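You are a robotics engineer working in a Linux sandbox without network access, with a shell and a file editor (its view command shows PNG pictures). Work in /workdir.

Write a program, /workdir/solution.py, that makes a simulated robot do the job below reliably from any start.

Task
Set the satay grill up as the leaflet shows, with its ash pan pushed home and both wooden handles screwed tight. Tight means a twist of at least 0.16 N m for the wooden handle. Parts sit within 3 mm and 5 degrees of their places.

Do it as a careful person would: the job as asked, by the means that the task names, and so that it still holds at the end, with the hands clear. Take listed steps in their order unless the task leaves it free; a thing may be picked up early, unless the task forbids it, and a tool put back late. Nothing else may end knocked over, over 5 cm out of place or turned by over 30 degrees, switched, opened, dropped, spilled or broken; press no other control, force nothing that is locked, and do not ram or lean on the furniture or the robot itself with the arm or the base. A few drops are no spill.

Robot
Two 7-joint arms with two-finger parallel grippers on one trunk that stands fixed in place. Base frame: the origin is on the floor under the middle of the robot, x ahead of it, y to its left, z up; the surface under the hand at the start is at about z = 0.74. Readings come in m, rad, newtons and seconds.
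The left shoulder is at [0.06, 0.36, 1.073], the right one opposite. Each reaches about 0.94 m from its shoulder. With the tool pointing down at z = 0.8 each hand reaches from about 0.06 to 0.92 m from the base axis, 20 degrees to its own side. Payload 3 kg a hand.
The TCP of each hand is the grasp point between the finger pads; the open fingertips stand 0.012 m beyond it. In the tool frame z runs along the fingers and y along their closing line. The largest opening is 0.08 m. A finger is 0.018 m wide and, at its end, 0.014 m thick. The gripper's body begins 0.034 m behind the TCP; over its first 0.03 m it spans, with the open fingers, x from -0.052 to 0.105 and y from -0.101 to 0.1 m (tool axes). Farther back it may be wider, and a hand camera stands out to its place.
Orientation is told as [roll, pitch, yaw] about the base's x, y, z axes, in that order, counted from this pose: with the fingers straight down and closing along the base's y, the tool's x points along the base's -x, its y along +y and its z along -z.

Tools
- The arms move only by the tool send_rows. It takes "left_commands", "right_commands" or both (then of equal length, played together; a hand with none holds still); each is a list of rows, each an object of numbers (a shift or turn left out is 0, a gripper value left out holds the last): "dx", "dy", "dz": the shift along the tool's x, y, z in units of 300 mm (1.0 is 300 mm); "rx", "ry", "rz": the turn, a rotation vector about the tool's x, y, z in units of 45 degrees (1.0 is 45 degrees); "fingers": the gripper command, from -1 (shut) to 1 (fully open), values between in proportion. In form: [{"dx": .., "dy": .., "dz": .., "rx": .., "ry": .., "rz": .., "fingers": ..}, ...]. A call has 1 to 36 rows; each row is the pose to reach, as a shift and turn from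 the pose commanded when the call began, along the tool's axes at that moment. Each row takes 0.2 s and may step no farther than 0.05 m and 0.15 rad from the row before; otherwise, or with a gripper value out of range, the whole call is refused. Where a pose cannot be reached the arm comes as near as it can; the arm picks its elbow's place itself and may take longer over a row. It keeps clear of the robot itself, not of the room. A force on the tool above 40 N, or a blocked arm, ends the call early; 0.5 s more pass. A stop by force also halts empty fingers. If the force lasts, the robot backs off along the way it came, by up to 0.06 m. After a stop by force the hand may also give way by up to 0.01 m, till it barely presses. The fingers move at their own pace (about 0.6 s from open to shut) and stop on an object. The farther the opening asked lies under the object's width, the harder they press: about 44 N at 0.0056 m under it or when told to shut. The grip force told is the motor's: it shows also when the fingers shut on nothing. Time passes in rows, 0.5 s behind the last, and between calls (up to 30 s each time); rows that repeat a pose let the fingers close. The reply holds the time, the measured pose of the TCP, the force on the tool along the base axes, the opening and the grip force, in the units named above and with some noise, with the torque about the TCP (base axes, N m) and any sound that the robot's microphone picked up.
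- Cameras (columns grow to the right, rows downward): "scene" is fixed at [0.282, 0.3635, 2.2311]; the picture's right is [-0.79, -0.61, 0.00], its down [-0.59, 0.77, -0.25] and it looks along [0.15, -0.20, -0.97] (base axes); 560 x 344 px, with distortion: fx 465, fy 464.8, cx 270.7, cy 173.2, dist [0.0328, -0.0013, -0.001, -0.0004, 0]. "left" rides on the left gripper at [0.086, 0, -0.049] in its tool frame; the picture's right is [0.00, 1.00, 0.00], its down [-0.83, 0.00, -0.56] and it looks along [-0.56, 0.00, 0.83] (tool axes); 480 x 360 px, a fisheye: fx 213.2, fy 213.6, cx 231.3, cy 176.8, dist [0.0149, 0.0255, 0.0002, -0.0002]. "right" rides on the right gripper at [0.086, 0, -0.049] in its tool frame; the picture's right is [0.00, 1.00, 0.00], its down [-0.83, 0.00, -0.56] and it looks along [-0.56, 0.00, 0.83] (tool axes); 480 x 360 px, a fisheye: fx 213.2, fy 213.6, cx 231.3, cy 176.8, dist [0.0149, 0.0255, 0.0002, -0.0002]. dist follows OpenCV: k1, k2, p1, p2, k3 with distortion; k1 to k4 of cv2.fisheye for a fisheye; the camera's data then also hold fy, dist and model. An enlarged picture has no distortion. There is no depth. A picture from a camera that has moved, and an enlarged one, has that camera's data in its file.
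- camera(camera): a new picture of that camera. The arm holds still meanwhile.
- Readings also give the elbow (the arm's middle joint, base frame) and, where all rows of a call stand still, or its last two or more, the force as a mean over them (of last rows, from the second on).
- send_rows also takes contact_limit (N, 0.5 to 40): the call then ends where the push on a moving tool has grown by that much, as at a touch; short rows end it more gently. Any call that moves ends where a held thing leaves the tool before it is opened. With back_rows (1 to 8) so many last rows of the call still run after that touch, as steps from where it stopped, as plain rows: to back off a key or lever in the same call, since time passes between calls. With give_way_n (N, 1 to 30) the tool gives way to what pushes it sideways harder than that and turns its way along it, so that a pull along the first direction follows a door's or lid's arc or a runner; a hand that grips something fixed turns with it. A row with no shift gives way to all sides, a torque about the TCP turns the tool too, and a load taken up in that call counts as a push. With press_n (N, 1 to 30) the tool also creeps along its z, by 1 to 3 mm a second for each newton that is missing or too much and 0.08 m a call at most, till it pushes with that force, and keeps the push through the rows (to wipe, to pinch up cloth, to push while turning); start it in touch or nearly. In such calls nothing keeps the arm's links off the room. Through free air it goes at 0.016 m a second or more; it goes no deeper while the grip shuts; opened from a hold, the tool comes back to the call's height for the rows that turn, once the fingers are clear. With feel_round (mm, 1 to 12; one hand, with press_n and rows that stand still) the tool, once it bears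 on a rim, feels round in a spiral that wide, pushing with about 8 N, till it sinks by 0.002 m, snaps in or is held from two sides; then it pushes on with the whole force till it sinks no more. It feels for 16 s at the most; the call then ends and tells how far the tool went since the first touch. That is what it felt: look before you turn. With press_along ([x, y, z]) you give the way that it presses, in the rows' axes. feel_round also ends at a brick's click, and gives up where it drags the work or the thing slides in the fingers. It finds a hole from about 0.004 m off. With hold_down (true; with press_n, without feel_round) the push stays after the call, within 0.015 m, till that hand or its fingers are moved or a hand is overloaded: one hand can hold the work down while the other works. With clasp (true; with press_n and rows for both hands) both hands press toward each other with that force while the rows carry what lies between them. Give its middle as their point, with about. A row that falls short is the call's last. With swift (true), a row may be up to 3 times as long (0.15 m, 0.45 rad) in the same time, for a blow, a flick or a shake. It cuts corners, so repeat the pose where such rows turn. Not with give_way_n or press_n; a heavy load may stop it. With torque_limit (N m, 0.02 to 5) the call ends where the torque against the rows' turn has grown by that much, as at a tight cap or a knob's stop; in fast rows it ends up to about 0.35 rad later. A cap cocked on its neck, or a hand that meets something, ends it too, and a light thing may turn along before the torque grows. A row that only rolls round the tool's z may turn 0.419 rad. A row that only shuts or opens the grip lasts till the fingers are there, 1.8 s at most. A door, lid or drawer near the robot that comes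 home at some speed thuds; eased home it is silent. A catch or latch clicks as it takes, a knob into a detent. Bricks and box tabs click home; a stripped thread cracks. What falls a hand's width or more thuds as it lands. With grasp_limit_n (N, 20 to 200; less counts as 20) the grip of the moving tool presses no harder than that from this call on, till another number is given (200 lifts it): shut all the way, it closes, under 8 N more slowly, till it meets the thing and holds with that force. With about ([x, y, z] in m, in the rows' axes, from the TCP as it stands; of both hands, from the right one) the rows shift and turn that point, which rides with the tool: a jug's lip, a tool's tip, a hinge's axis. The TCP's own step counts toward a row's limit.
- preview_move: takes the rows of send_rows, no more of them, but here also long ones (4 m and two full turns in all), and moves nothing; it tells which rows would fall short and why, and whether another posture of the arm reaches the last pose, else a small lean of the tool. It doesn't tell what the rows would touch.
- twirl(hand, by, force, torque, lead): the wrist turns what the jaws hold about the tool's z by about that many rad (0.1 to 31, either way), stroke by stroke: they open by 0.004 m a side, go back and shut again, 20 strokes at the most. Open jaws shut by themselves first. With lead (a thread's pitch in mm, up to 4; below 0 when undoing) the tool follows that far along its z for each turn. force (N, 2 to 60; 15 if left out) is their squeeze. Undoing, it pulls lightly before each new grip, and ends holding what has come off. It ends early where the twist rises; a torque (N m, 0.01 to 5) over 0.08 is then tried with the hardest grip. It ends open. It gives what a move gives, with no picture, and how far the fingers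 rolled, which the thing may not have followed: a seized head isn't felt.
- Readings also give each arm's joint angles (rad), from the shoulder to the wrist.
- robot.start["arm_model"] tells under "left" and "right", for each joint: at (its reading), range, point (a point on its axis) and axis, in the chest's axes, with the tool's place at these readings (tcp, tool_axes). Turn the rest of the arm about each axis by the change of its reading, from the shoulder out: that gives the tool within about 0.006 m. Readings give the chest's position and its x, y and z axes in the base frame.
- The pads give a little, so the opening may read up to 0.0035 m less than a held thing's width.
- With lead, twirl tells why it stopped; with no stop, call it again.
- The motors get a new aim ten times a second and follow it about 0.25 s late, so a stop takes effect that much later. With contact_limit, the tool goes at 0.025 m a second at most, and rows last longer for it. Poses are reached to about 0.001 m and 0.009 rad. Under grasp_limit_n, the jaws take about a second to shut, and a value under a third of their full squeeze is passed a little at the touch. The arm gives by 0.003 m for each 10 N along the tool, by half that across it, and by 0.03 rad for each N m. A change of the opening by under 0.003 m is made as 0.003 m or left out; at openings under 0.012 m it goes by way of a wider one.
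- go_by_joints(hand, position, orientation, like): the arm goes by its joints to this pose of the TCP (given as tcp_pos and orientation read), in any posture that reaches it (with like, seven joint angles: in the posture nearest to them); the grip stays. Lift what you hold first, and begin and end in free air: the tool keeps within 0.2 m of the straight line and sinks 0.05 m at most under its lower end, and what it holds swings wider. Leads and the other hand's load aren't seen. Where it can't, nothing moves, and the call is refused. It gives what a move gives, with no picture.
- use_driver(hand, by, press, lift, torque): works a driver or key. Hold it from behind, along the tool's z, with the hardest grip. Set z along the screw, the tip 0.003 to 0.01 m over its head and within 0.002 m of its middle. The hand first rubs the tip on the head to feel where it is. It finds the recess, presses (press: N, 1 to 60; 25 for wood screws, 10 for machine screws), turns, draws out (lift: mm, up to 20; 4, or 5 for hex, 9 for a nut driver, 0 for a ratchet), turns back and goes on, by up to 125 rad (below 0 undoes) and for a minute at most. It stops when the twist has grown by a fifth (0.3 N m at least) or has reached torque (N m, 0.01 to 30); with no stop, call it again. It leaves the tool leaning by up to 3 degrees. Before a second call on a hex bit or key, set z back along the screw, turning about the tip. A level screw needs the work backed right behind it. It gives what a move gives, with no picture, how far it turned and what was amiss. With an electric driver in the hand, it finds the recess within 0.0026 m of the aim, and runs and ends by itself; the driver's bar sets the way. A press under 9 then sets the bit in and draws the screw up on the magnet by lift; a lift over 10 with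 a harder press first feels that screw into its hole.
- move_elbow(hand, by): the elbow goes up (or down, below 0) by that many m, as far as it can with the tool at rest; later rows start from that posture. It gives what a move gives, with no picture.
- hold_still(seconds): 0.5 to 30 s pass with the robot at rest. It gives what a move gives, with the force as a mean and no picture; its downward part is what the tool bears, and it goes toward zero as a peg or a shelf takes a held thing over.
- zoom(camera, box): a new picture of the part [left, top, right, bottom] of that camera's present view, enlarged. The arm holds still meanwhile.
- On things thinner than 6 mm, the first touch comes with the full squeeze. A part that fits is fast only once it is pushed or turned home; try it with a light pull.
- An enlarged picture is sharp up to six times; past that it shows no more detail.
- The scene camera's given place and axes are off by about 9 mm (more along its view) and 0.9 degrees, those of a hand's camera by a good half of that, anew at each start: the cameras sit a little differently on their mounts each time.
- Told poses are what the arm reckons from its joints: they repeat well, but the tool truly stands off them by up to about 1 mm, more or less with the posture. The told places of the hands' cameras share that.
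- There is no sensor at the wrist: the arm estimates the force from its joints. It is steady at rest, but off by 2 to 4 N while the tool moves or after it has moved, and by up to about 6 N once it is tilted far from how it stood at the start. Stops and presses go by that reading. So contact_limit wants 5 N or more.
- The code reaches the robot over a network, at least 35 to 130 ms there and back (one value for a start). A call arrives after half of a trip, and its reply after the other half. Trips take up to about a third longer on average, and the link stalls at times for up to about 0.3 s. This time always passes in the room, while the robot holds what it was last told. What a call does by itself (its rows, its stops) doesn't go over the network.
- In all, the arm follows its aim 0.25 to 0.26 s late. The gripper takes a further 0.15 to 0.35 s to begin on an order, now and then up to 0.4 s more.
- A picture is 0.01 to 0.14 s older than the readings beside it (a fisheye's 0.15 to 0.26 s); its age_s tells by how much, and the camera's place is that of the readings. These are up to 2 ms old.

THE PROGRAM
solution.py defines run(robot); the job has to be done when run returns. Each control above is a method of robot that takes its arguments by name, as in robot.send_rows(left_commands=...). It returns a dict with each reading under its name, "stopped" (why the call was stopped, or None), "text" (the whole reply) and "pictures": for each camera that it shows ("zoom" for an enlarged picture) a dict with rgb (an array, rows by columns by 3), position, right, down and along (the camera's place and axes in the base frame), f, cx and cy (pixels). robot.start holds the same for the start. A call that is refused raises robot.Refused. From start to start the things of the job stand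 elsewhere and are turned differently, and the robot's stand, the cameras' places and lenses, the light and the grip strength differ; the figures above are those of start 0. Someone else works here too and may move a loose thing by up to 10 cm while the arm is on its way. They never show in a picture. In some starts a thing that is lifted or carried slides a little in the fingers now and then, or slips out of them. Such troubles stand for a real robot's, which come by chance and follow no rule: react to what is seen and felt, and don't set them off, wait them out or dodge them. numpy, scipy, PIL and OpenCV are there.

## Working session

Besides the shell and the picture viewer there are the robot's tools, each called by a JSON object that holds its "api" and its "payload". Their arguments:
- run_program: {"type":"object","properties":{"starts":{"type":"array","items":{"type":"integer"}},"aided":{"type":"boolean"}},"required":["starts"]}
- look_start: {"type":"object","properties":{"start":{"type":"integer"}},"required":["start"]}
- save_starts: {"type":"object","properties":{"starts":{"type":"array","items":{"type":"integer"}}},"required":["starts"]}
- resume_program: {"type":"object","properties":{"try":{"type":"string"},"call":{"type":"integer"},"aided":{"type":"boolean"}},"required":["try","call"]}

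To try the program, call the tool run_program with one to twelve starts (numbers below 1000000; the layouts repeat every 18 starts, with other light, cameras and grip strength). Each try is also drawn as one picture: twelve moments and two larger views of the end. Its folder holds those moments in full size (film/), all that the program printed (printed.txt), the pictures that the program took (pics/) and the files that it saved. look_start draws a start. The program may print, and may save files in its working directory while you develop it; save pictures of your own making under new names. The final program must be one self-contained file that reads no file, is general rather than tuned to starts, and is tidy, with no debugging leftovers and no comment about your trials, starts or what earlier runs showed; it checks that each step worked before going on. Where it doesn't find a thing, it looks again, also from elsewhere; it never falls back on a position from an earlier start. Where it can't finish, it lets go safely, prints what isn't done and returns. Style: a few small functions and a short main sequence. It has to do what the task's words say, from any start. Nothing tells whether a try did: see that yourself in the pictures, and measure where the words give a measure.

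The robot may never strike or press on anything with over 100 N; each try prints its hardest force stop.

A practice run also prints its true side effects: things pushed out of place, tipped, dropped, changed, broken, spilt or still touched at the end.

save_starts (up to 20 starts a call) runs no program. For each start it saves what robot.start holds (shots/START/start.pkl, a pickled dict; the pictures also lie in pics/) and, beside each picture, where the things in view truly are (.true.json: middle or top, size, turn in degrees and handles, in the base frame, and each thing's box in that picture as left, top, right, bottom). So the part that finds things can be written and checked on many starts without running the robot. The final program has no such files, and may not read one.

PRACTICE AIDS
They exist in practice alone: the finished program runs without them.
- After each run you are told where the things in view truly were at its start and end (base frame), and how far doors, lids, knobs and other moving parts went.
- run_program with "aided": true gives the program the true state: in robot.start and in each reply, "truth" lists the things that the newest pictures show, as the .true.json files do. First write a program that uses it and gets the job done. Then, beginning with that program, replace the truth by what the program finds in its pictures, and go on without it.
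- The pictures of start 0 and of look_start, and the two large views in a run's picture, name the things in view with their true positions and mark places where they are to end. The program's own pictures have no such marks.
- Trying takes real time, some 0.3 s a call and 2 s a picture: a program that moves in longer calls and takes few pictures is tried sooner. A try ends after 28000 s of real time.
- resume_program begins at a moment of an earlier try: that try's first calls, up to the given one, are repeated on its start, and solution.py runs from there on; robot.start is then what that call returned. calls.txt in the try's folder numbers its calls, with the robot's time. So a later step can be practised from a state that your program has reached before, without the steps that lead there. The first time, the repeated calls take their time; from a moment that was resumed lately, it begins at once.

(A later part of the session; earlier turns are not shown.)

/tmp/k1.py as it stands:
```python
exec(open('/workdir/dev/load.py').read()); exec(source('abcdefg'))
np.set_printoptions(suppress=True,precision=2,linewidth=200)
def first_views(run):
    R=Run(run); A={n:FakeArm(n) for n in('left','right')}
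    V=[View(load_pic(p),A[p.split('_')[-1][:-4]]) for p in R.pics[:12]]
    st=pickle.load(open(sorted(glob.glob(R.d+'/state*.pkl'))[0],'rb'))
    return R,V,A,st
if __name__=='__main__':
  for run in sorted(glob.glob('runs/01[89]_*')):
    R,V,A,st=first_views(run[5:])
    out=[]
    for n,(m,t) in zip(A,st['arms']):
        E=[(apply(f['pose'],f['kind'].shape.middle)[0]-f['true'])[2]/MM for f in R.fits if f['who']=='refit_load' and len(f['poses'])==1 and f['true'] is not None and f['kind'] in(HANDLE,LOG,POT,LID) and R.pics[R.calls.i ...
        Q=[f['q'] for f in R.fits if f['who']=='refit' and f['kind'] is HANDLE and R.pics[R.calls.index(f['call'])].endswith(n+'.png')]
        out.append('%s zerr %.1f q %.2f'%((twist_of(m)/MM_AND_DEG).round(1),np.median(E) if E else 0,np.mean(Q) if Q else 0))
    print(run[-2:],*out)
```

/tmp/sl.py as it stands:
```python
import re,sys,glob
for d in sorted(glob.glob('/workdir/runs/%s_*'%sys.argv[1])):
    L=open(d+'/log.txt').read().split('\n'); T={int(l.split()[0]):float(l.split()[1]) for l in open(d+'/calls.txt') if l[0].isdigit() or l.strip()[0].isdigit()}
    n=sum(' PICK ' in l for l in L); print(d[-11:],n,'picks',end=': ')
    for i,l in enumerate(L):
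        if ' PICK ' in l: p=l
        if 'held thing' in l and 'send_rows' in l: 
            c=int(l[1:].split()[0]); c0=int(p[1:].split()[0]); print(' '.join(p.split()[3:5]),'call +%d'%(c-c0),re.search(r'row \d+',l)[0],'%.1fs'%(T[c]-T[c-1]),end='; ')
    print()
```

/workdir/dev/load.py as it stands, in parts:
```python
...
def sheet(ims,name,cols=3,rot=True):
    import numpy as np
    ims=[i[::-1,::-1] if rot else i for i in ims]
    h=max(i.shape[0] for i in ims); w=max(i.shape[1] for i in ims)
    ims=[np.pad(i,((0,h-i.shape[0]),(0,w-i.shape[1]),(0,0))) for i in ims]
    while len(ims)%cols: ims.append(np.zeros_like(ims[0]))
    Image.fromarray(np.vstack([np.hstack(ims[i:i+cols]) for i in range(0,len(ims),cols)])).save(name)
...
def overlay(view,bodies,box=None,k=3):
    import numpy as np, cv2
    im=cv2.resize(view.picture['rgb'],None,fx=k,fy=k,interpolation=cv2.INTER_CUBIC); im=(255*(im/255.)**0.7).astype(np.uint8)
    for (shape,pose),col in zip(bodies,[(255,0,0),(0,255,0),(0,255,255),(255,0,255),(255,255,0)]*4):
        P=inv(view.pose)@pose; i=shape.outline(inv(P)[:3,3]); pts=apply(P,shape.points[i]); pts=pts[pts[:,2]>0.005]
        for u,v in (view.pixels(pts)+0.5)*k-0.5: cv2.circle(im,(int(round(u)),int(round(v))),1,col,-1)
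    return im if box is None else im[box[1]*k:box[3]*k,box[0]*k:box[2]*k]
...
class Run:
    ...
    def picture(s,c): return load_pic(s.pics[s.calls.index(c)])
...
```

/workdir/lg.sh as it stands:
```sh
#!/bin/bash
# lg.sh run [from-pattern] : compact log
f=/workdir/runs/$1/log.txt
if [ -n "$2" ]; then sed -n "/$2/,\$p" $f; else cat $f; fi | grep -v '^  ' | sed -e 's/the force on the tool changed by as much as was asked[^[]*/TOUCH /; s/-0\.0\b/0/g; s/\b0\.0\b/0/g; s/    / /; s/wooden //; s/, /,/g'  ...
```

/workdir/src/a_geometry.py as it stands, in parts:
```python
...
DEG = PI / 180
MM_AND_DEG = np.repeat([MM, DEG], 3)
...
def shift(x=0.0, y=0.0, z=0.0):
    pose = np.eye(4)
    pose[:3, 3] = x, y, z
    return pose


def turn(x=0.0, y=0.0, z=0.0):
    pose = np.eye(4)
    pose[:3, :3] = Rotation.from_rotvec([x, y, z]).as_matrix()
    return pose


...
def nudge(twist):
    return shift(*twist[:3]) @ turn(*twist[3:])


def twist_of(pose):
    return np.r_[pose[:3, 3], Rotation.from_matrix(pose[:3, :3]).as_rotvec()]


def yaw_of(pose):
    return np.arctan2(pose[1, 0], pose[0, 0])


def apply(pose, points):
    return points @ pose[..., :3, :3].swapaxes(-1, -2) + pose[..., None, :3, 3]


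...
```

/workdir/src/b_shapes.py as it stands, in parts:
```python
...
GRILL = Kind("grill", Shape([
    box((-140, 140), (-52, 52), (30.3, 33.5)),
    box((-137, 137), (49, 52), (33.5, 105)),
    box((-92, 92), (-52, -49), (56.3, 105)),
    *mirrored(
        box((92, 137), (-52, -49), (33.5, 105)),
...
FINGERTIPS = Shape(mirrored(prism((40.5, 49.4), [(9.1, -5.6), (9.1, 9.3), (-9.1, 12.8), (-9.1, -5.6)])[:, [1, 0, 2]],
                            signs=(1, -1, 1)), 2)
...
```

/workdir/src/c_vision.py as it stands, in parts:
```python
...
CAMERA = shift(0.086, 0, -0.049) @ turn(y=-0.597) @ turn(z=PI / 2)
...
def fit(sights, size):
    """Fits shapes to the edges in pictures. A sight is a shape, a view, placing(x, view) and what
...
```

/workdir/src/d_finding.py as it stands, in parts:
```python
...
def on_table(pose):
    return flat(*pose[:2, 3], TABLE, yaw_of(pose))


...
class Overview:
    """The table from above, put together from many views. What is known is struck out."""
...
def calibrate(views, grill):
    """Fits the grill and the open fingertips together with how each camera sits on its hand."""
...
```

View /workdir/runs/019_start54/film.png

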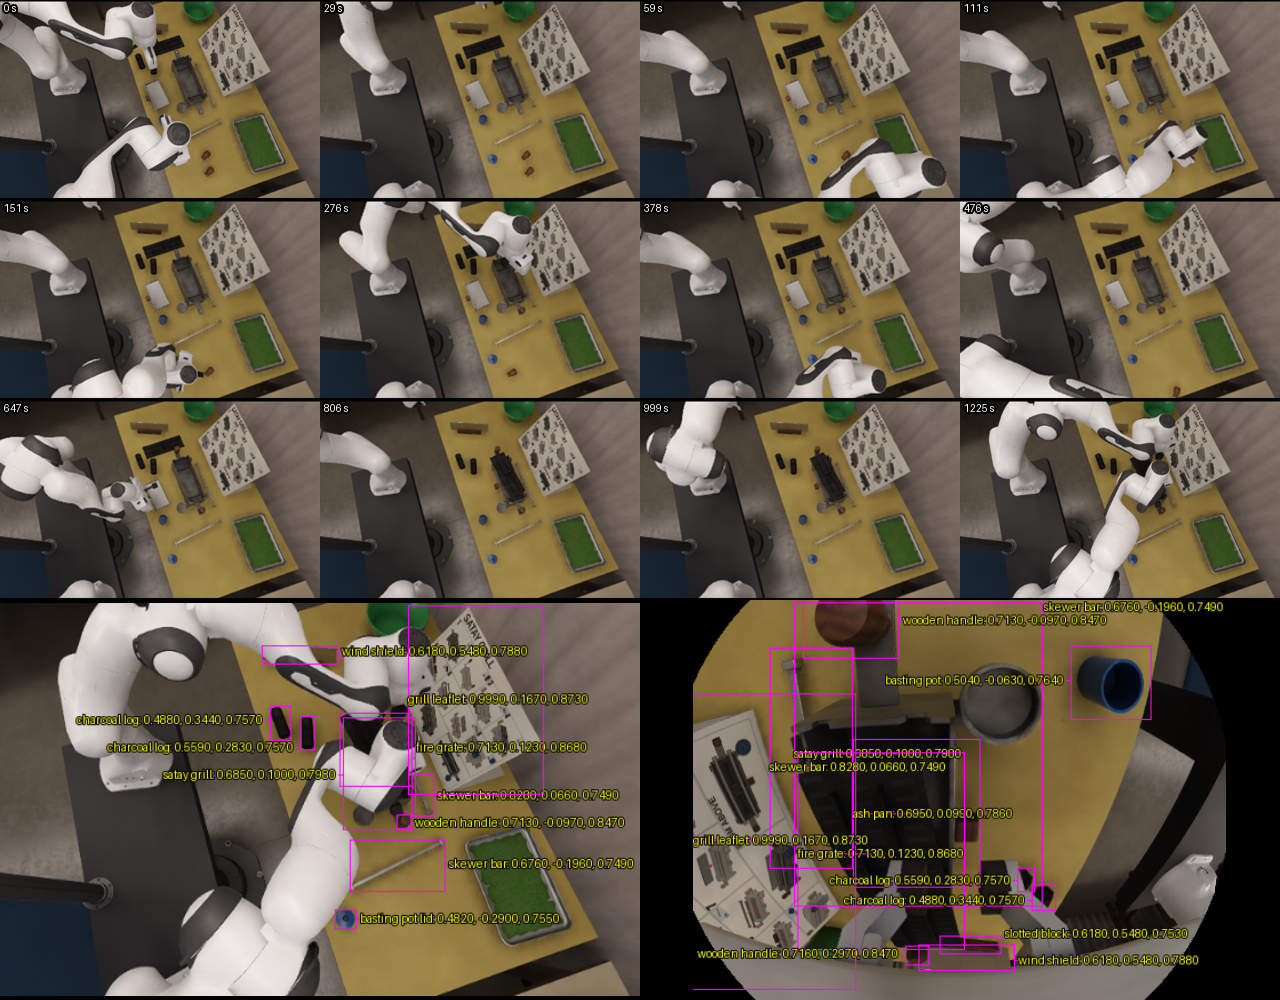

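View /workdir/runs/019_start71/film.png

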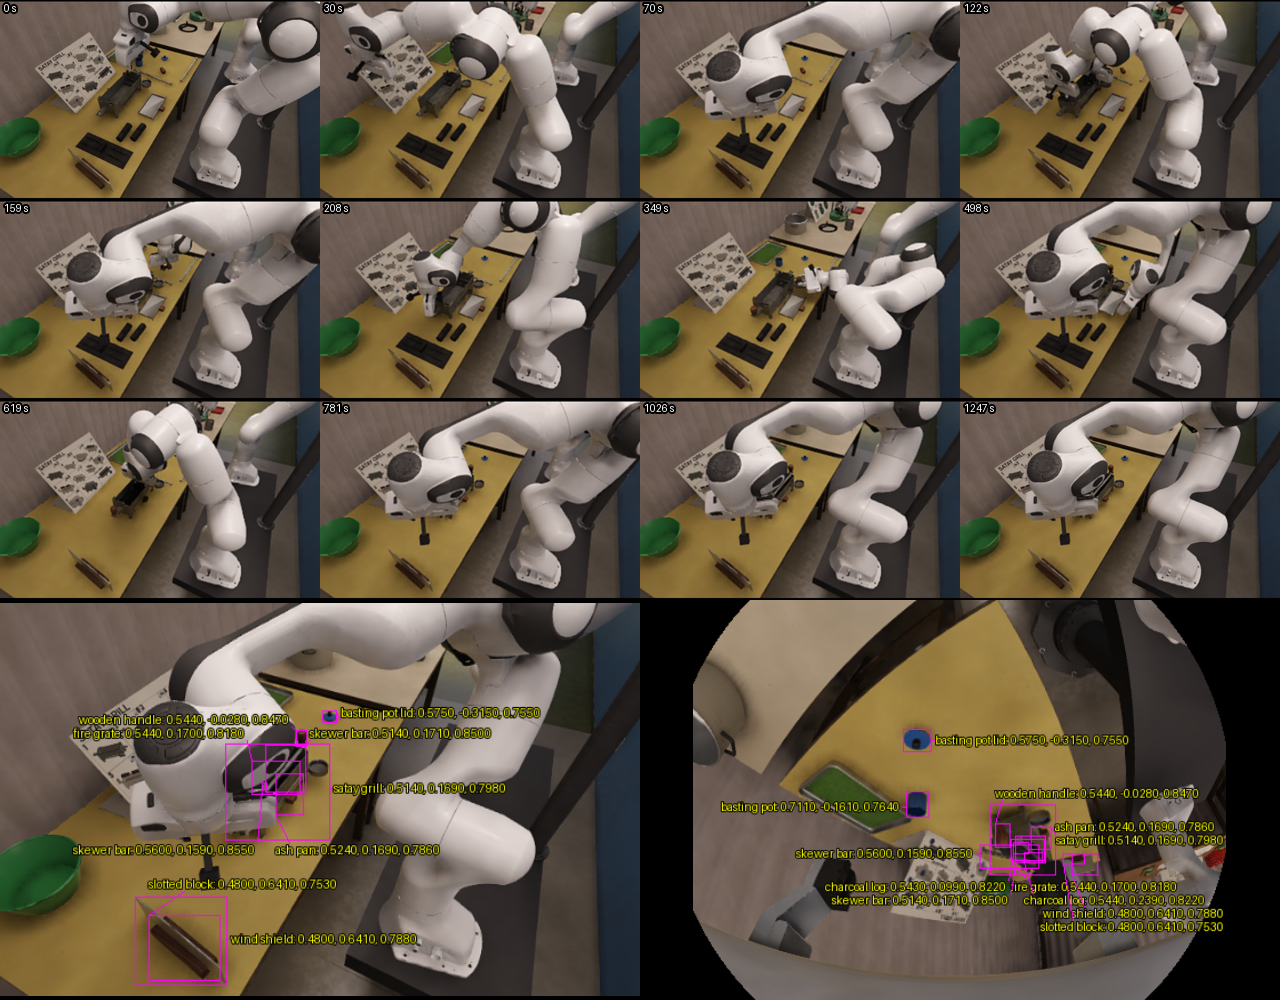

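```bash
cd /workdir && grep -n "leant\|hardest press" runs/01[89]*/log.txt | cut -c1-260 | head; ls runs/019_start65/film; cat runs/019_start65/printed.txt; ./lg.sh 019_start65 | grep -v "side grill\| wide \|stops so far\|UNTWIST" | cut -c1-260 | sed -n 60,75p; sed -n 115,125p runs/019_start65/calls.txt; ls runs/019_start65/pics | tr '\n' ' ' | sed 's/[0-9]*_[a-z]*.json//g' | cut -c1-900
```

```text
runs/019_start65/log.txt:36:[119 363s]    send_rows {}  the right forearm leant on something, up to 18 N [([0.0, -1.2, 1.9], 0.0409)]
runs/019_start65/log.txt:37:[120 364s]    send_rows {}  the right forearm leant on something, up to 40 N / hardest press of base, trunk or arm so far: 39 N [([-0.5, -0.5, 1.9], 0.0409)]
runs/019_start65/log.txt:38:[121 365s]    send_rows {} stopped in row 2 (right hand): the arm was blocked (forearm on something outside); the com the right forearm leant on something, up to 43 N / hardest press of base, trunk or arm so far: 42 N / stops so far
runs/019_start65/log.txt:41:[122 365s]    send_rows {}  the right forearm leant on something, up to 6 N / hardest press of base, trunk or arm so far: 42 N / stops so far: 1 [([-2.0, -1.8, -1.6], 0.08)]
runs/019_start65/log.txt:42:[123 366s]    send_rows {}  the right forearm leant on something, up to 11 N / hardest press of base, trunk or arm so far: 42 N / stops so far: 1 [([-0.5, -1.5, 2.1], 0.049)]
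runs/019_start65/log.txt:43:[124 367s]    send_rows {}  the right forearm leant on something, up to 6 N / hardest press of base, trunk or arm so far: 42 N / stops so far: 1 [([-1.0, -2.2, -1.3], 0.08)]
runs/019_start65/log.txt:44:[125 370s]    send_rows {}  the right forearm leant on something, up to 6 N / hardest press of base, trunk or arm so far: 42 N / stops so far: 1 [([-1.3, -2.0, 0.2], 0.049)]
runs/019_start65/log.txt:46:[126 376s]    send_rows {}  hardest press of base, trunk or arm so far: 42 N / stops so far: 1 [([1.0, 0.6, 0.2], 0.049)]
runs/019_start65/log.txt:47:[127 377s]    send_rows {}  hardest press of base, trunk or arm so far: 42 N / stops so far: 1 [([1.0, 0.6, 0.2], 0.0798)]
runs/019_start65/log.txt:48:[128 381s]    send_rows {}  hardest press of base, trunk or arm so far: 42 N / stops so far: 1 [([-1.6, -1.5, -0.5], 0.08)]
00_0s.png
01_30s.png
02_100s.png
03_131s.png
04_202s.png
05_257s.png
06_471s.png
07_595s.png
08_847s.png
09_1123s.png
10_1462s.png
11_1566s.png
the right hand did not get where it was sent (stopped in row 2 (right hand): the arm was blocked (forearm on something outside); the commanded pose is now the measured one)
the hand met something on its way to the wooden handle
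the hand met something on its way to the wooden handle
the hand met something on its way to the wooden handle
the left hand did not get where it was sent (stopped in row 6 (left hand): the held thing left the tool; the commanded pose is now the measured one)
the left hand did not get where it was sent (stopped in row 5 (left hand): the held thing left the tool; the commanded pose is now the measured one)
[282 850s] fit refit handle q 0.94 chg [-0.5,1.5,0,0,0,-0.4] err [-0.3,0.5,0] tilt 90/90.0 yaw 150.0/121.3
[286 856s] fit refit_load handle q 0.91 chg [0.5,-0.3,0.2,0,0.2,0] err [-0.2,0.1,-0.3] tilt 90/89.6 yaw -126.0/151.1
[286 856s] PUT_ASIDE
[288 860s] fit refit_load handle q 0.82 chg [-0.6,-0.5,-0.4,0,0.1,0.1] err [1.5,1.0,0] tilt 90/90.0 yaw -144.0/116.7
[292 866s] PICK handle right grasp [6] from [0.563,-0.327,0.756] to [0.55,-0.05,0.74] spot dq [[-0.7,0.7],[0.1,-0.1]]
[295 872s] fit refit handle q 0.84 chg [-3.2,1.4,0,0,0,0.3] err [1.1,-0.1,0] tilt 90/90.0 yaw 150.0/31.5
[299 875s] fit refit handle q 0.76 chg [0.1,-0.3,0,0,0,0] err [1.2,-0.4,0] tilt 90/90.0 yaw 150.0/31.5
[303 881s] fit refit_load handle q 0.91 chg [0.7,-1.0,0.1,0,0.1,-0.1] err [0.8,-0.3,0.7] tilt 90/89.7 yaw 151.0/63.2
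[303 881s] PUT_ASIDE
[305 887s] fit refit_load handle q 0.99 chg [1.1,0.7,0.8,0,-0.1,0.1] err [0.6,-0.4,0.3] tilt 1/0.1 yaw 161.0/150.2
[307 890s] send_rows {'contact_limit': 10} stopped in row 5 (right hand): TOUCH [([-1.1,2.0,2.9],0.0308)]
[309 893s] PICK handle left grasp [0] from [0.55,-0.05,0.74] to [0.72,0.306,0.82] seat dq [[-0.7,0.7],[0.5,-0.6]]
[315 910s] fit refit handle q 0.91 chg [-0.7,-0.5,0,0,0,0] err [0.3,-0.5,0] tilt 0/0 yaw 161.0/150.0
[319 913s] fit refit handle q 0.90 chg [-0.1,0.1,0,0,0,0] err [0.2,-0.4,0] tilt 0/0 yaw 161.0/150.0
[323 919s] fit refit_load handle q 0.82 chg [-0.3,0,0,0,-0.6,0] err [-0.2,-0.2,-0.5] tilt 0/0.6 yaw 161.0/149.9
[323 919s] FIT_IN
115 349.7 s send_rows
116 358.3 s send_rows
117 361.2 s send_rows
118 361.3 s camera
119 362.7 s send_rows
120 363.6 s send_rows
121 364.6 s send_rows
122 365.4 s send_rows
123 366.4 s send_rows
124 367.3 s send_rows
125 370.5 s send_rows
 000_left.png  000_right.png  000_scene.png  005_left.png  008_left.png  012_left.png  015_left.png  017_left.png  020_left.png  022_right.png  025_right.png  029_right.png  032_right.png  034_right.png  037_right.png  044_left.png  045_right.png  063_left.png  064_right.png  075_left.png  076_right.png  092_left.png  093_right.png  099_right.png  104_right.png  108_right.png  111_right.png  120_right.png  122_right.png  126_right.png  129_right.png  130_zoom.png  138_right.png  139_zoom.png  143_right.png  155_left.png  158_left.png  161_left.png  163_left.png  165_left.png  168_left.png  170_right.png  172_right.png  175_right.png  178_right.png  180_right.png  183_right.png  187_right.png  191_right.png  201_left.png  203_left.png  206_left.png  208_left.png  211_left.png  213_left.png  215_right.png  217_right.png  220_right.png  222_right.png  225_right.png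  228_right.png  232_right
```

View /workdir/runs/019_start65/film.png

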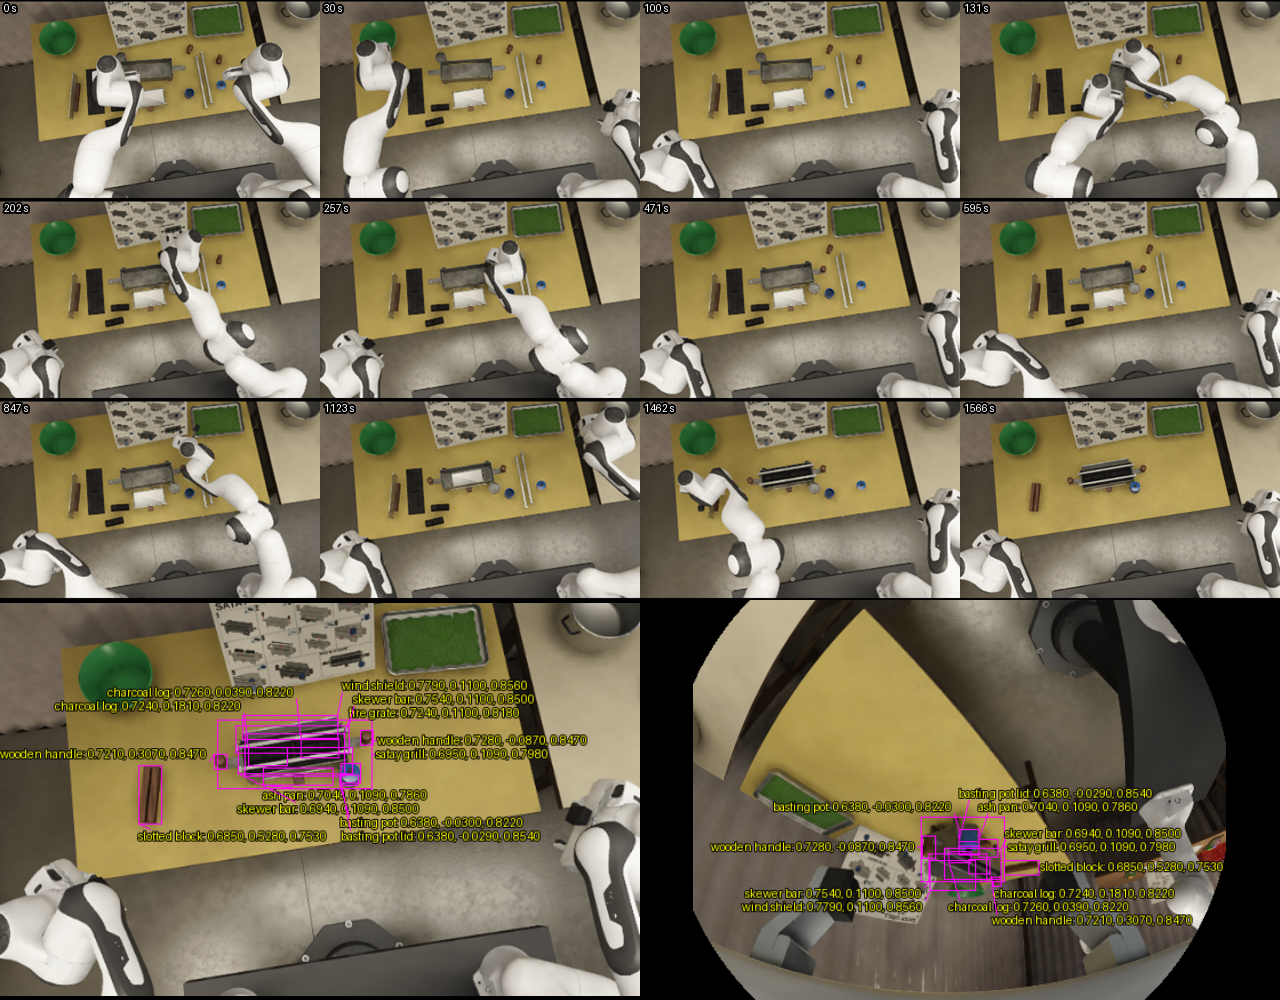

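```bash
cd /workdir && python /tmp/sl.py 01 2>&1 | tail -30; python /tmp/k1.py; python - <<'EOF'
import json,glob
for t in json.load(open(glob.glob('/workdir/shots/*/pics/*scene.true.json')[0])) if isinstance(json.load(open(glob.glob('/workdir/shots/*/pics/*scene.true.json')[0])),list) else json.load(open(glob.glob('/workdir/shots/*/pics/*scene.true.json')[0]))['things']:
    print({k:v for k,v in t.items() if k in('name','size','tilt','yaw')})
EOF
```

```text
37 [ 1.4  1.2 -2.7 -0.6 -0.2  0. ] zerr 0.3 q 0.78 [ 4.7  1.3  4.5 -0.4  0.6 -0.6] zerr -0.7 q 0.82
40 [ 3.3 -4.5 -9.  -0.5  0.1  0.4] zerr 0.5 q 0.77 [ 2.9 -0.6 -3.9  0.4  0.5 -0.1] zerr 0.3 q 0.79
41 [-1.   2.1  1.9 -0.4 -0.4 -0.3] zerr 0.7 q 0.79 [ 0.4  0.7 -3.8  0.   0.8  0.5] zerr 0.3 q 0.82
42 [ 0.9  1.8 -0.4  0.2 -0.2 -0.5] zerr 0.6 q 0.77 [ 4.1 -1.9 11.1  0.3  0.6 -0.5] zerr 0.1 q 0.81
43 [-3.8 -4.  -3.8 -0.4  0.2  0. ] zerr 0.0 q 0.72 [ 6.7 -4.1 -4.6  0.1  0.3 -0.3] zerr 0.3 q 0.75
45 [-1.5 -3.4  1.6 -0.1  0.1 -0.1] zerr 0.3 q 0.89 [-0.8 -3.1  9.3  0.1 -0.1 -0.4] zerr 0.0 q 0.82
54 [ 4.9 -2.8 -3.7 -0.2  0.4 -0.1] zerr 0.3 q 0.79 [-2.5  5.8 -0.3  0.1  0.8  0.1] zerr -0.3 q 0.78
56 [-1.2 -0.8  3.  -0.1  0.7  0.6] zerr 0.4 q 0.70 [ 3.3  3.4  3.1  0.3 -0.2  0.1] zerr 0.3 q 0.76
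57 [-2.   0.9 -8.2  0.9  0.4  0.1] zerr 0.0 q 0.00 [  1.4  -2.1 -14.4  -0.    0.9  -0.2] zerr -2.6 q 0.56
62 [-1.3 -2.  -5.3 -0.3 -0.  -0.5] zerr 0.1 q 0.82 [ 5.7 -1.2 -5.7  0.1  0.5 -0.2] zerr 0.3 q 0.81
64 [ 5.1 -5.5 -1.3 -0.3  0.6 -0.2] zerr 0.5 q 0.00 [ 1.7 -5.3  2.1  0.1 -0.7 -0.5] zerr 0.6 q 0.77
65 [3.8 1.1 6.7 0.1 0.1 0.3] zerr 0.1 q 0.91 [-0.4  2.   5.3 -0.3  0.5 -0.1] zerr 0.2 q 0.89
66 [ 3.6  2.9 -1.1  0.1 -0.  -0.1] zerr 0.2 q 0.87 [-1.3  6.7 -1.6  0.2 -0.   0.4] zerr -0.1 q 0.85
67 [ 0.7  0.5  5.5  0.   1.1 -0.4] zerr -0.1 q 0.87 [ 4.4 -1.9  1.1  0.7  0.9 -0. ] zerr 0.9 q 0.83
68 [-0.9  6.   6.8 -0.2  0.5 -0.3] zerr 0.6 q 0.82 [-3.  -1.4  3.5  0.   0.1 -0.1] zerr 0.1 q 0.86
69 [-0.1  6.   3.7 -0.8  0.3  0.2] zerr 0.6 q 0.74 [-2.3  0.6 -1.9  0.1  0.5  0.3] zerr -0.1 q 0.85
70 [ 2.2 -3.4  6.6  0.2 -0.3  0. ] zerr 0.2 q 0.74 [-3.2  6.1  0.7 -0.7 -0.1 -0.2] zerr -0.5 q 0.87
71 [-0.3 -3.   0.2 -0.7  0.3 -0.2] zerr 0.0 q 0.80 [ 3.7  4.9  1.7 -0.2 -0.1 -0. ] zerr -0.2 q 0.92
{'name': 'satay grill', 'size': [0.424, 0.18, 0.117], 'yaw': -89.0, 'tilt': 0}
{'name': 'ash pan', 'size': [0.196, 0.123, 0.024], 'yaw': -95.0, 'tilt': 0}
{'name': 'fire grate', 'size': [0.268, 0.093, 0.034], 'yaw': -4.0, 'tilt': 0}
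{'name': 'charcoal log', 'size': [0.1, 0.039, 0.034], 'yaw': -98.0, 'tilt': 0}
{'name': 'skewer bar', 'size': [0.306, 0.018, 0.018], 'yaw': 57.0, 'tilt': 0}
{'name': 'charcoal log', 'size': [0.1, 0.039, 0.034], 'yaw': -98.0, 'tilt': 0}
{'name': 'skewer bar', 'size': [0.306, 0.018, 0.018], 'yaw': 1.0, 'tilt': 0}
{'name': 'wind shield', 'size': [0.25, 0.004, 0.08], 'yaw': -33.0, 'tilt': 0}
{'name': 'basting pot', 'size': [0.052, 0.052, 0.048], 'yaw': -132.0, 'tilt': 0}
{'name': 'basting pot lid', 'size': [0.053, 0.053, 0.03], 'yaw': 103.0, 'tilt': 0}
{'name': 'wooden handle', 'size': [0.032, 0.032, 0.053], 'yaw': 110.0, 'tilt': 90}
{'name': 'wooden handle', 'size': [0.032, 0.032, 0.053], 'yaw': -3.0, 'tilt': 90}
{'name': 'grill leaflet', 'size': [0.42, 0.193, 0.265], 'yaw': -96.0, 'tilt': 0}
{'name': 'slotted block', 'size': [0.044, 0.16, 0.026], 'yaw': -123.0, 'tilt': 0}
```

```bash
cd /workdir && cat > /tmp/k2.py <<'EOF'
exec(open('/tmp/k1.py').read().split("if __name__")[0])
R,V,A,st=first_views('019_start57')
G=st['things'][0][1]
for n,(m,t) in zip(A,st['arms']): A[n].table_tint=t
guesses=[g for g,_ in Overview(V).guesses(GRILL,3)]
for g in guesses+[G,G@shift(x=0.002),G@shift(y=0.002),G@turn(z=0.01)]:
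    t0=time.time(); p,q,E=calibrate(V,g)
    print(p[:2,3]*1000,round(yaw_of(p)/DEG,1),round(q,2),[(twist_of(e)/MM_AND_DEG).round(1) for e in E.values()],round(time.time()-t0,1))
for n,(m,t) in zip(A,st['arms']): A[n].mount_error=m
ims=[overlay(v,[(GRILL.shape,G),(FINGERTIPS,v.tool)],None,2) for v in V[6:10]]
sheet(ims,'pics/a.png',2)
EOF
python /tmp/k2.py; grep -h "held thing left" runs/01[5-9]*/log.txt | grep -v TROUBLE | wc -l; for f in runs/01[89]*/log.txt; do echo $f $(grep -c PICK $f) $(grep -B8 "send_rows.*held thing left" $f | grep -o "PICK [a-z]* [a-z]*\|CARRY\|row [0-9]* (.*held\|refit_load [a-z]* [a-z]*" | cut -c1-24 | tr '\n' ' '); done
```

```text
[731.89  14.11] -88.4 0.79 [array([-2. ,  0.9, -8.2,  0.9,  0.4,  0.1]), array([  1.4,  -2.1, -14.4,  -0. ,   0.9,  -0.2])] 1.0
[731.43   9.05] -88.6 0.64 [array([ 4. , -2.2, -4.7,  0.5, -0.3,  0.1]), array([  1.7,  -1.3, -13.6,   0.1,   0.7,  -0.2])] 1.1
[731.85  14.35] -88.4 0.77 [array([-1.9, -2. , -4.1,  0.7,  0.4,  0. ]), array([  1.5,  -1.5, -14.2,   0.2,   0.8,  -0.2])] 1.0
[731.9   14.11] -88.4 0.79 [array([-2. ,  0.9, -8.2,  0.9,  0.4,  0.1]), array([  1.4,  -2.1, -14.4,  -0. ,   0.9,  -0.2])] 1.0
[731.89  14.11] -88.4 0.79 [array([-2. ,  0.9, -8.2,  0.9,  0.4,  0.1]), array([  1.4,  -2.1, -14.4,  -0. ,   0.9,  -0.2])] 1.0
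[731.9   14.11] -88.4 0.79 [array([-2. ,  0.9, -8.2,  0.9,  0.4,  0.1]), array([  1.4,  -2.1, -14.4,  -0. ,   0.9,  -0.2])] 1.1
[731.9   14.12] -88.4 0.79 [array([-2. ,  0.9, -8.2,  0.9,  0.4,  0.1]), array([  1.4,  -2.1, -14.4,  -0. ,   0.9,  -0.2])] 1.1
18
runs/018_start37/log.txt 11
runs/018_start40/log.txt 14 refit_load wooden handle PICK wooden handle refit_load wooden handle row 4 (left hand): the h refit_load skewer bar PICK skewer bar row 6 (left hand): the h
runs/018_start41/log.txt 16
runs/018_start42/log.txt 14 PICK charcoal log refit_load charcoal log row 5 (left hand): the h
runs/018_start43/log.txt 12 refit_load wind shield row 18 (left hand): the
runs/018_start45/log.txt 14
runs/019_start54/log.txt 8 PICK wooden handle refit_load wooden handle row 10 (right hand): the PICK fire grate refit_load fire grate row 21 (left hand): the
runs/019_start56/log.txt 14
runs/019_start57/log.txt 7
runs/019_start62/log.txt 15 refit_load charcoal log PICK charcoal log row 6 (left hand): the h
runs/019_start64/log.txt 7 refit_load wooden handle refit_load wooden handle PICK wooden handle row 6 (right hand): the CARRY row 31 (left hand): the
runs/019_start65/log.txt 20 row 6 (left hand): the h row 5 (left hand): the h
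runs/019_start66/log.txt 15
runs/019_start67/log.txt 14
runs/019_start68/log.txt 15 PICK charcoal log refit_load charcoal log row 10 (left hand): the PICK pot lid refit_load pot lid row 24 (right hand): the
runs/019_start69/log.txt 14
runs/019_start70/log.txt 15 refit_load fire grate PICK charcoal log row 6 (left hand): the h
runs/019_start71/log.txt 10 PICK skewer bar refit_load skewer bar row 22 (right hand): the
```

View /workdir/pics/a.png

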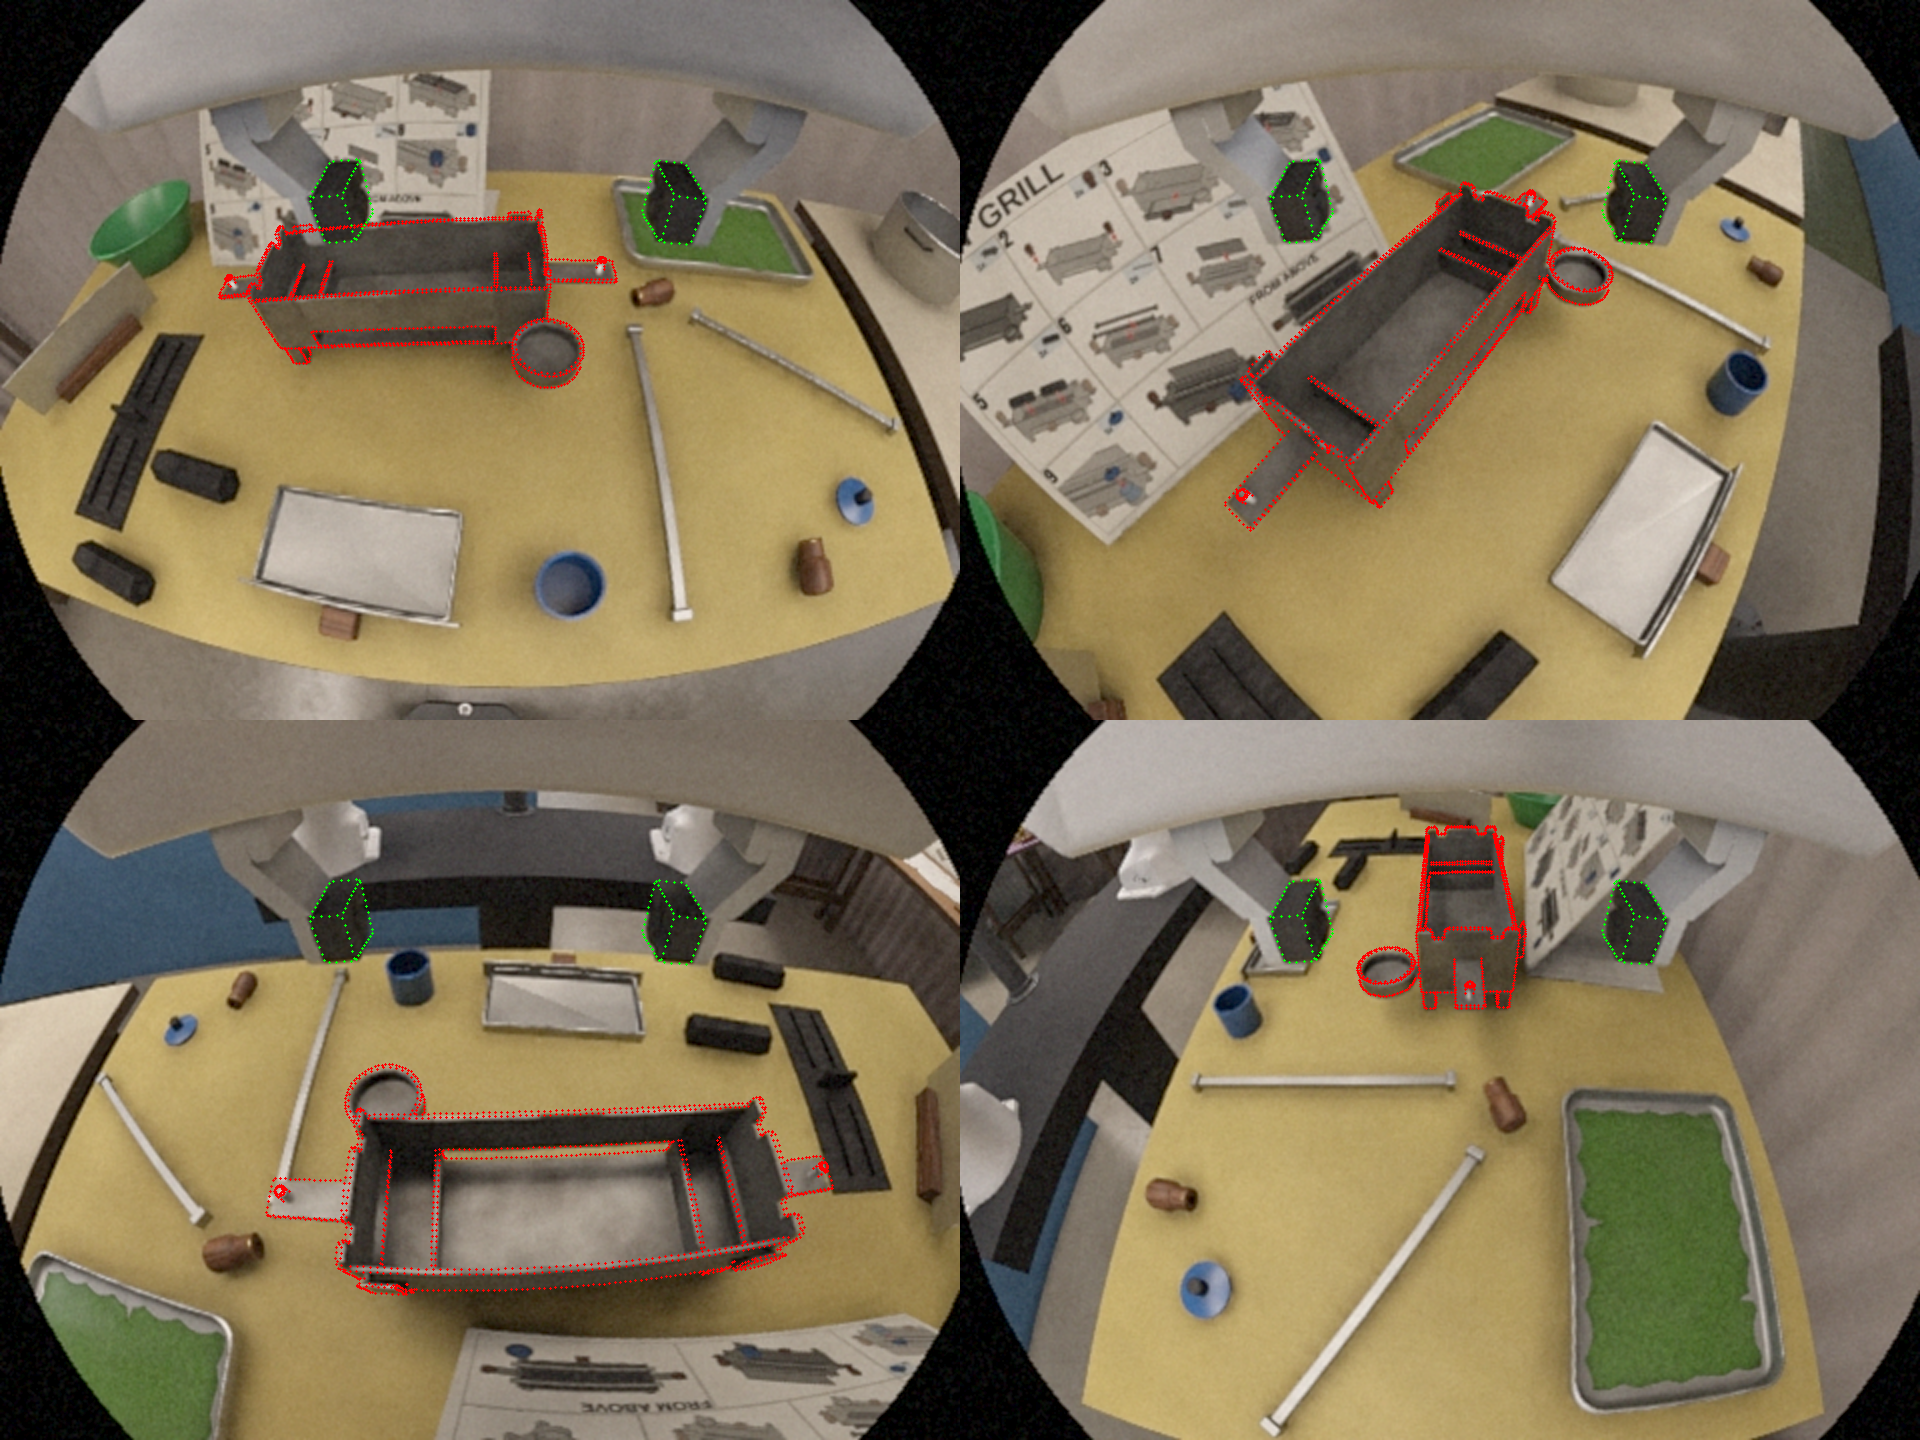

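```bash
cd /workdir && cat > /tmp/k3.py <<'EOF'
exec(open('/tmp/k1.py').read().split("if __name__")[0])
def cal2(views, grill, base, k=1.0, tips=1):
    arms = list(dict.fromkeys(view.arm for view in views))
    spreads = np.array([(4, 4, 1, 0, 0, 1.5)] + [(3.5, 3.5, 6, 0.35, 0.35, 0.35)] * len(arms)) * MM_AND_DEG*k
    def poses(x): return [b@nudge(twist) for b,twist in zip([grill]+[base[a] for a in arms],x.reshape(-1, 6) * spreads)]
    def tool_placing(x, view): return inv(CAMERA @ poses(x)[1 + arms.index(view.arm)])
    def grill_placing(x, view): return tool_placing(x, view) @ inv(view.tool) @ poses(x)[0]
    x, share = fit([(GRILL.shape, view, grill_placing, [view.hand]) for view in views] + [(FINGERTIPS, view, tool_placing, []) for view in views]*tips, spreads.size)
    g, *errors = poses(x)
    return on_table(g), share, dict(zip(arms, errors))
if __name__=='__main__':
  R,V,A,st=first_views('019_start57')
  G=st['things'][0][1]
  for tips in (1,0):
    E={a:np.eye(4) for a in A.values()}; g=G
    for i in range(4):
        g,q,E=cal2(V,g,E,1,tips); print(tips,g[:2,3]*1000,round(yaw_of(g)/DEG,1),round(q,2),[(twist_of(e)/MM_AND_DEG).round(1) for e in E.values()])
  print(V[6].picture['f'],V[6].picture['cx'],V[6].picture['cy'],V[6].picture['dist'],[v.picture.get('age_s') for v in V])
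  t=[f for f in R.fits if f['kind'] is GRILL][0]; print(t['true'],apply(G,GRILL.shape.middle),t['yaw'])
EOF
python /tmp/k3.py
```

```text
1 [731.9   14.11] -88.4 0.79 [array([-2. ,  0.9, -8.2,  0.9,  0.4,  0.1]), array([  1.4,  -2.1, -14.4,  -0. ,   0.9,  -0.2])]
1 [731.9   14.13] -88.4 0.79 [array([-2.1,  0.9, -8.2,  0.9,  0.4,  0.1]), array([  1.3,  -2.1, -14.4,  -0. ,   0.9,  -0.2])]
1 [731.9   14.12] -88.4 0.79 [array([-2.1,  0.9, -8.2,  0.9,  0.4,  0.1]), array([  1.3,  -2.1, -14.4,  -0. ,   0.9,  -0.2])]
1 [731.9   14.13] -88.4 0.79 [array([-2. ,  0.9, -8.2,  0.9,  0.4,  0.1]), array([  1.3,  -2.1, -14.4,  -0. ,   0.9,  -0.2])]
0 [731.99  14.45] -88.4 0.8 [array([-2.1,  0.5, -8. ,  0.7,  0.4,  0. ]), array([  1.1,  -0.6, -18.2,  -0. ,   0.9,  -0.2])]
0 [731.99  14.49] -88.4 0.8 [array([-2.2,  0.9, -8.4,  0.7,  0.4,  0. ]), array([  0.9,  -0.4, -18.5,  -0. ,   0.9,  -0.2])]
0 [731.99  14.49] -88.4 0.8 [array([-2.2,  0.9, -8.4,  0.7,  0.4,  0. ]), array([  0.9,  -0.4, -18.6,  -0. ,   0.9,  -0.2])]
0 [731.99  14.48] -88.4 0.8 [array([-2.2,  0.9, -8.5,  0.7,  0.4,  0. ]), array([  0.9,  -0.4, -18.6,  -0. ,   0.9,  -0.2])]
213.2 231.3 176.8 [0.0149, 0.0255, 0.0002, -0.0002] [0.221, 0.204, 0.197, 0.221, 0.212, 0.208, 0.21, 0.197, 0.199, 0.224, 0.228, 0.224]
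[0.7  0.01 0.8 ] [[0.7  0.01 0.8 ]] -89.0
```

```bash
cd /workdir && cat > /tmp/k4.py <<'EOF'
exec(open('/tmp/k3.py').read().split("if __name__")[0])
R,V,A,st=first_views('019_start57')
G=st['things'][0][1]
E={a:np.eye(4) for a in A.values()}; g,q,E0=cal2(V,G,E,1,0);g,q,E0=cal2(V,g,E0,1,0); g1,q,E1=cal2(V,G,E,1,1)
ims=[]
for E,gg in ((E0,g),(E1,g1)):
    for a,e in E.items(): a.mount_error=e
    ims.append(overlay(V[9],[(FINGERTIPS,V[9].tool)],(120,240,360,300),4))
    ims.append(overlay(V[8],[(GRILL.shape,gg)],(60,20,310,180),4))
sheet([ims[0],ims[2],ims[1],ims[3]],'pics/a.png',2)
for run in sorted(glob.glob('runs/01[89]_*')):
    R,V,A,st=first_views(run[5:]); G=st['things'][0][1]
    E={a:m for a,(m,t) in zip(A.values(),st['arms'])}; g,q,E0=cal2(V,G,E,1,0)
    print(run[-2:],round(q,2),[((twist_of(E0[a])-twist_of(E[a]))/MM_AND_DEG).round(1) for a in E])
EOF
python /tmp/k4.py
```

```text
Traceback (most recent call last):
  File "/tmp/k4.py", line 1, in <module>
    exec(open('/tmp/k3.py').read().split("if __name__")[0])
    ~~~~^^^^^^^^^^^^^^^^^^^^^^^^^^^^^^^^^^^^^^^^^^^^^^^^^^^
  File "<string>", line 1
    exec(open('/tmp/k1.py').read().split("
                                         ^
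SyntaxError: unterminated string literal (detected at line 1)
```

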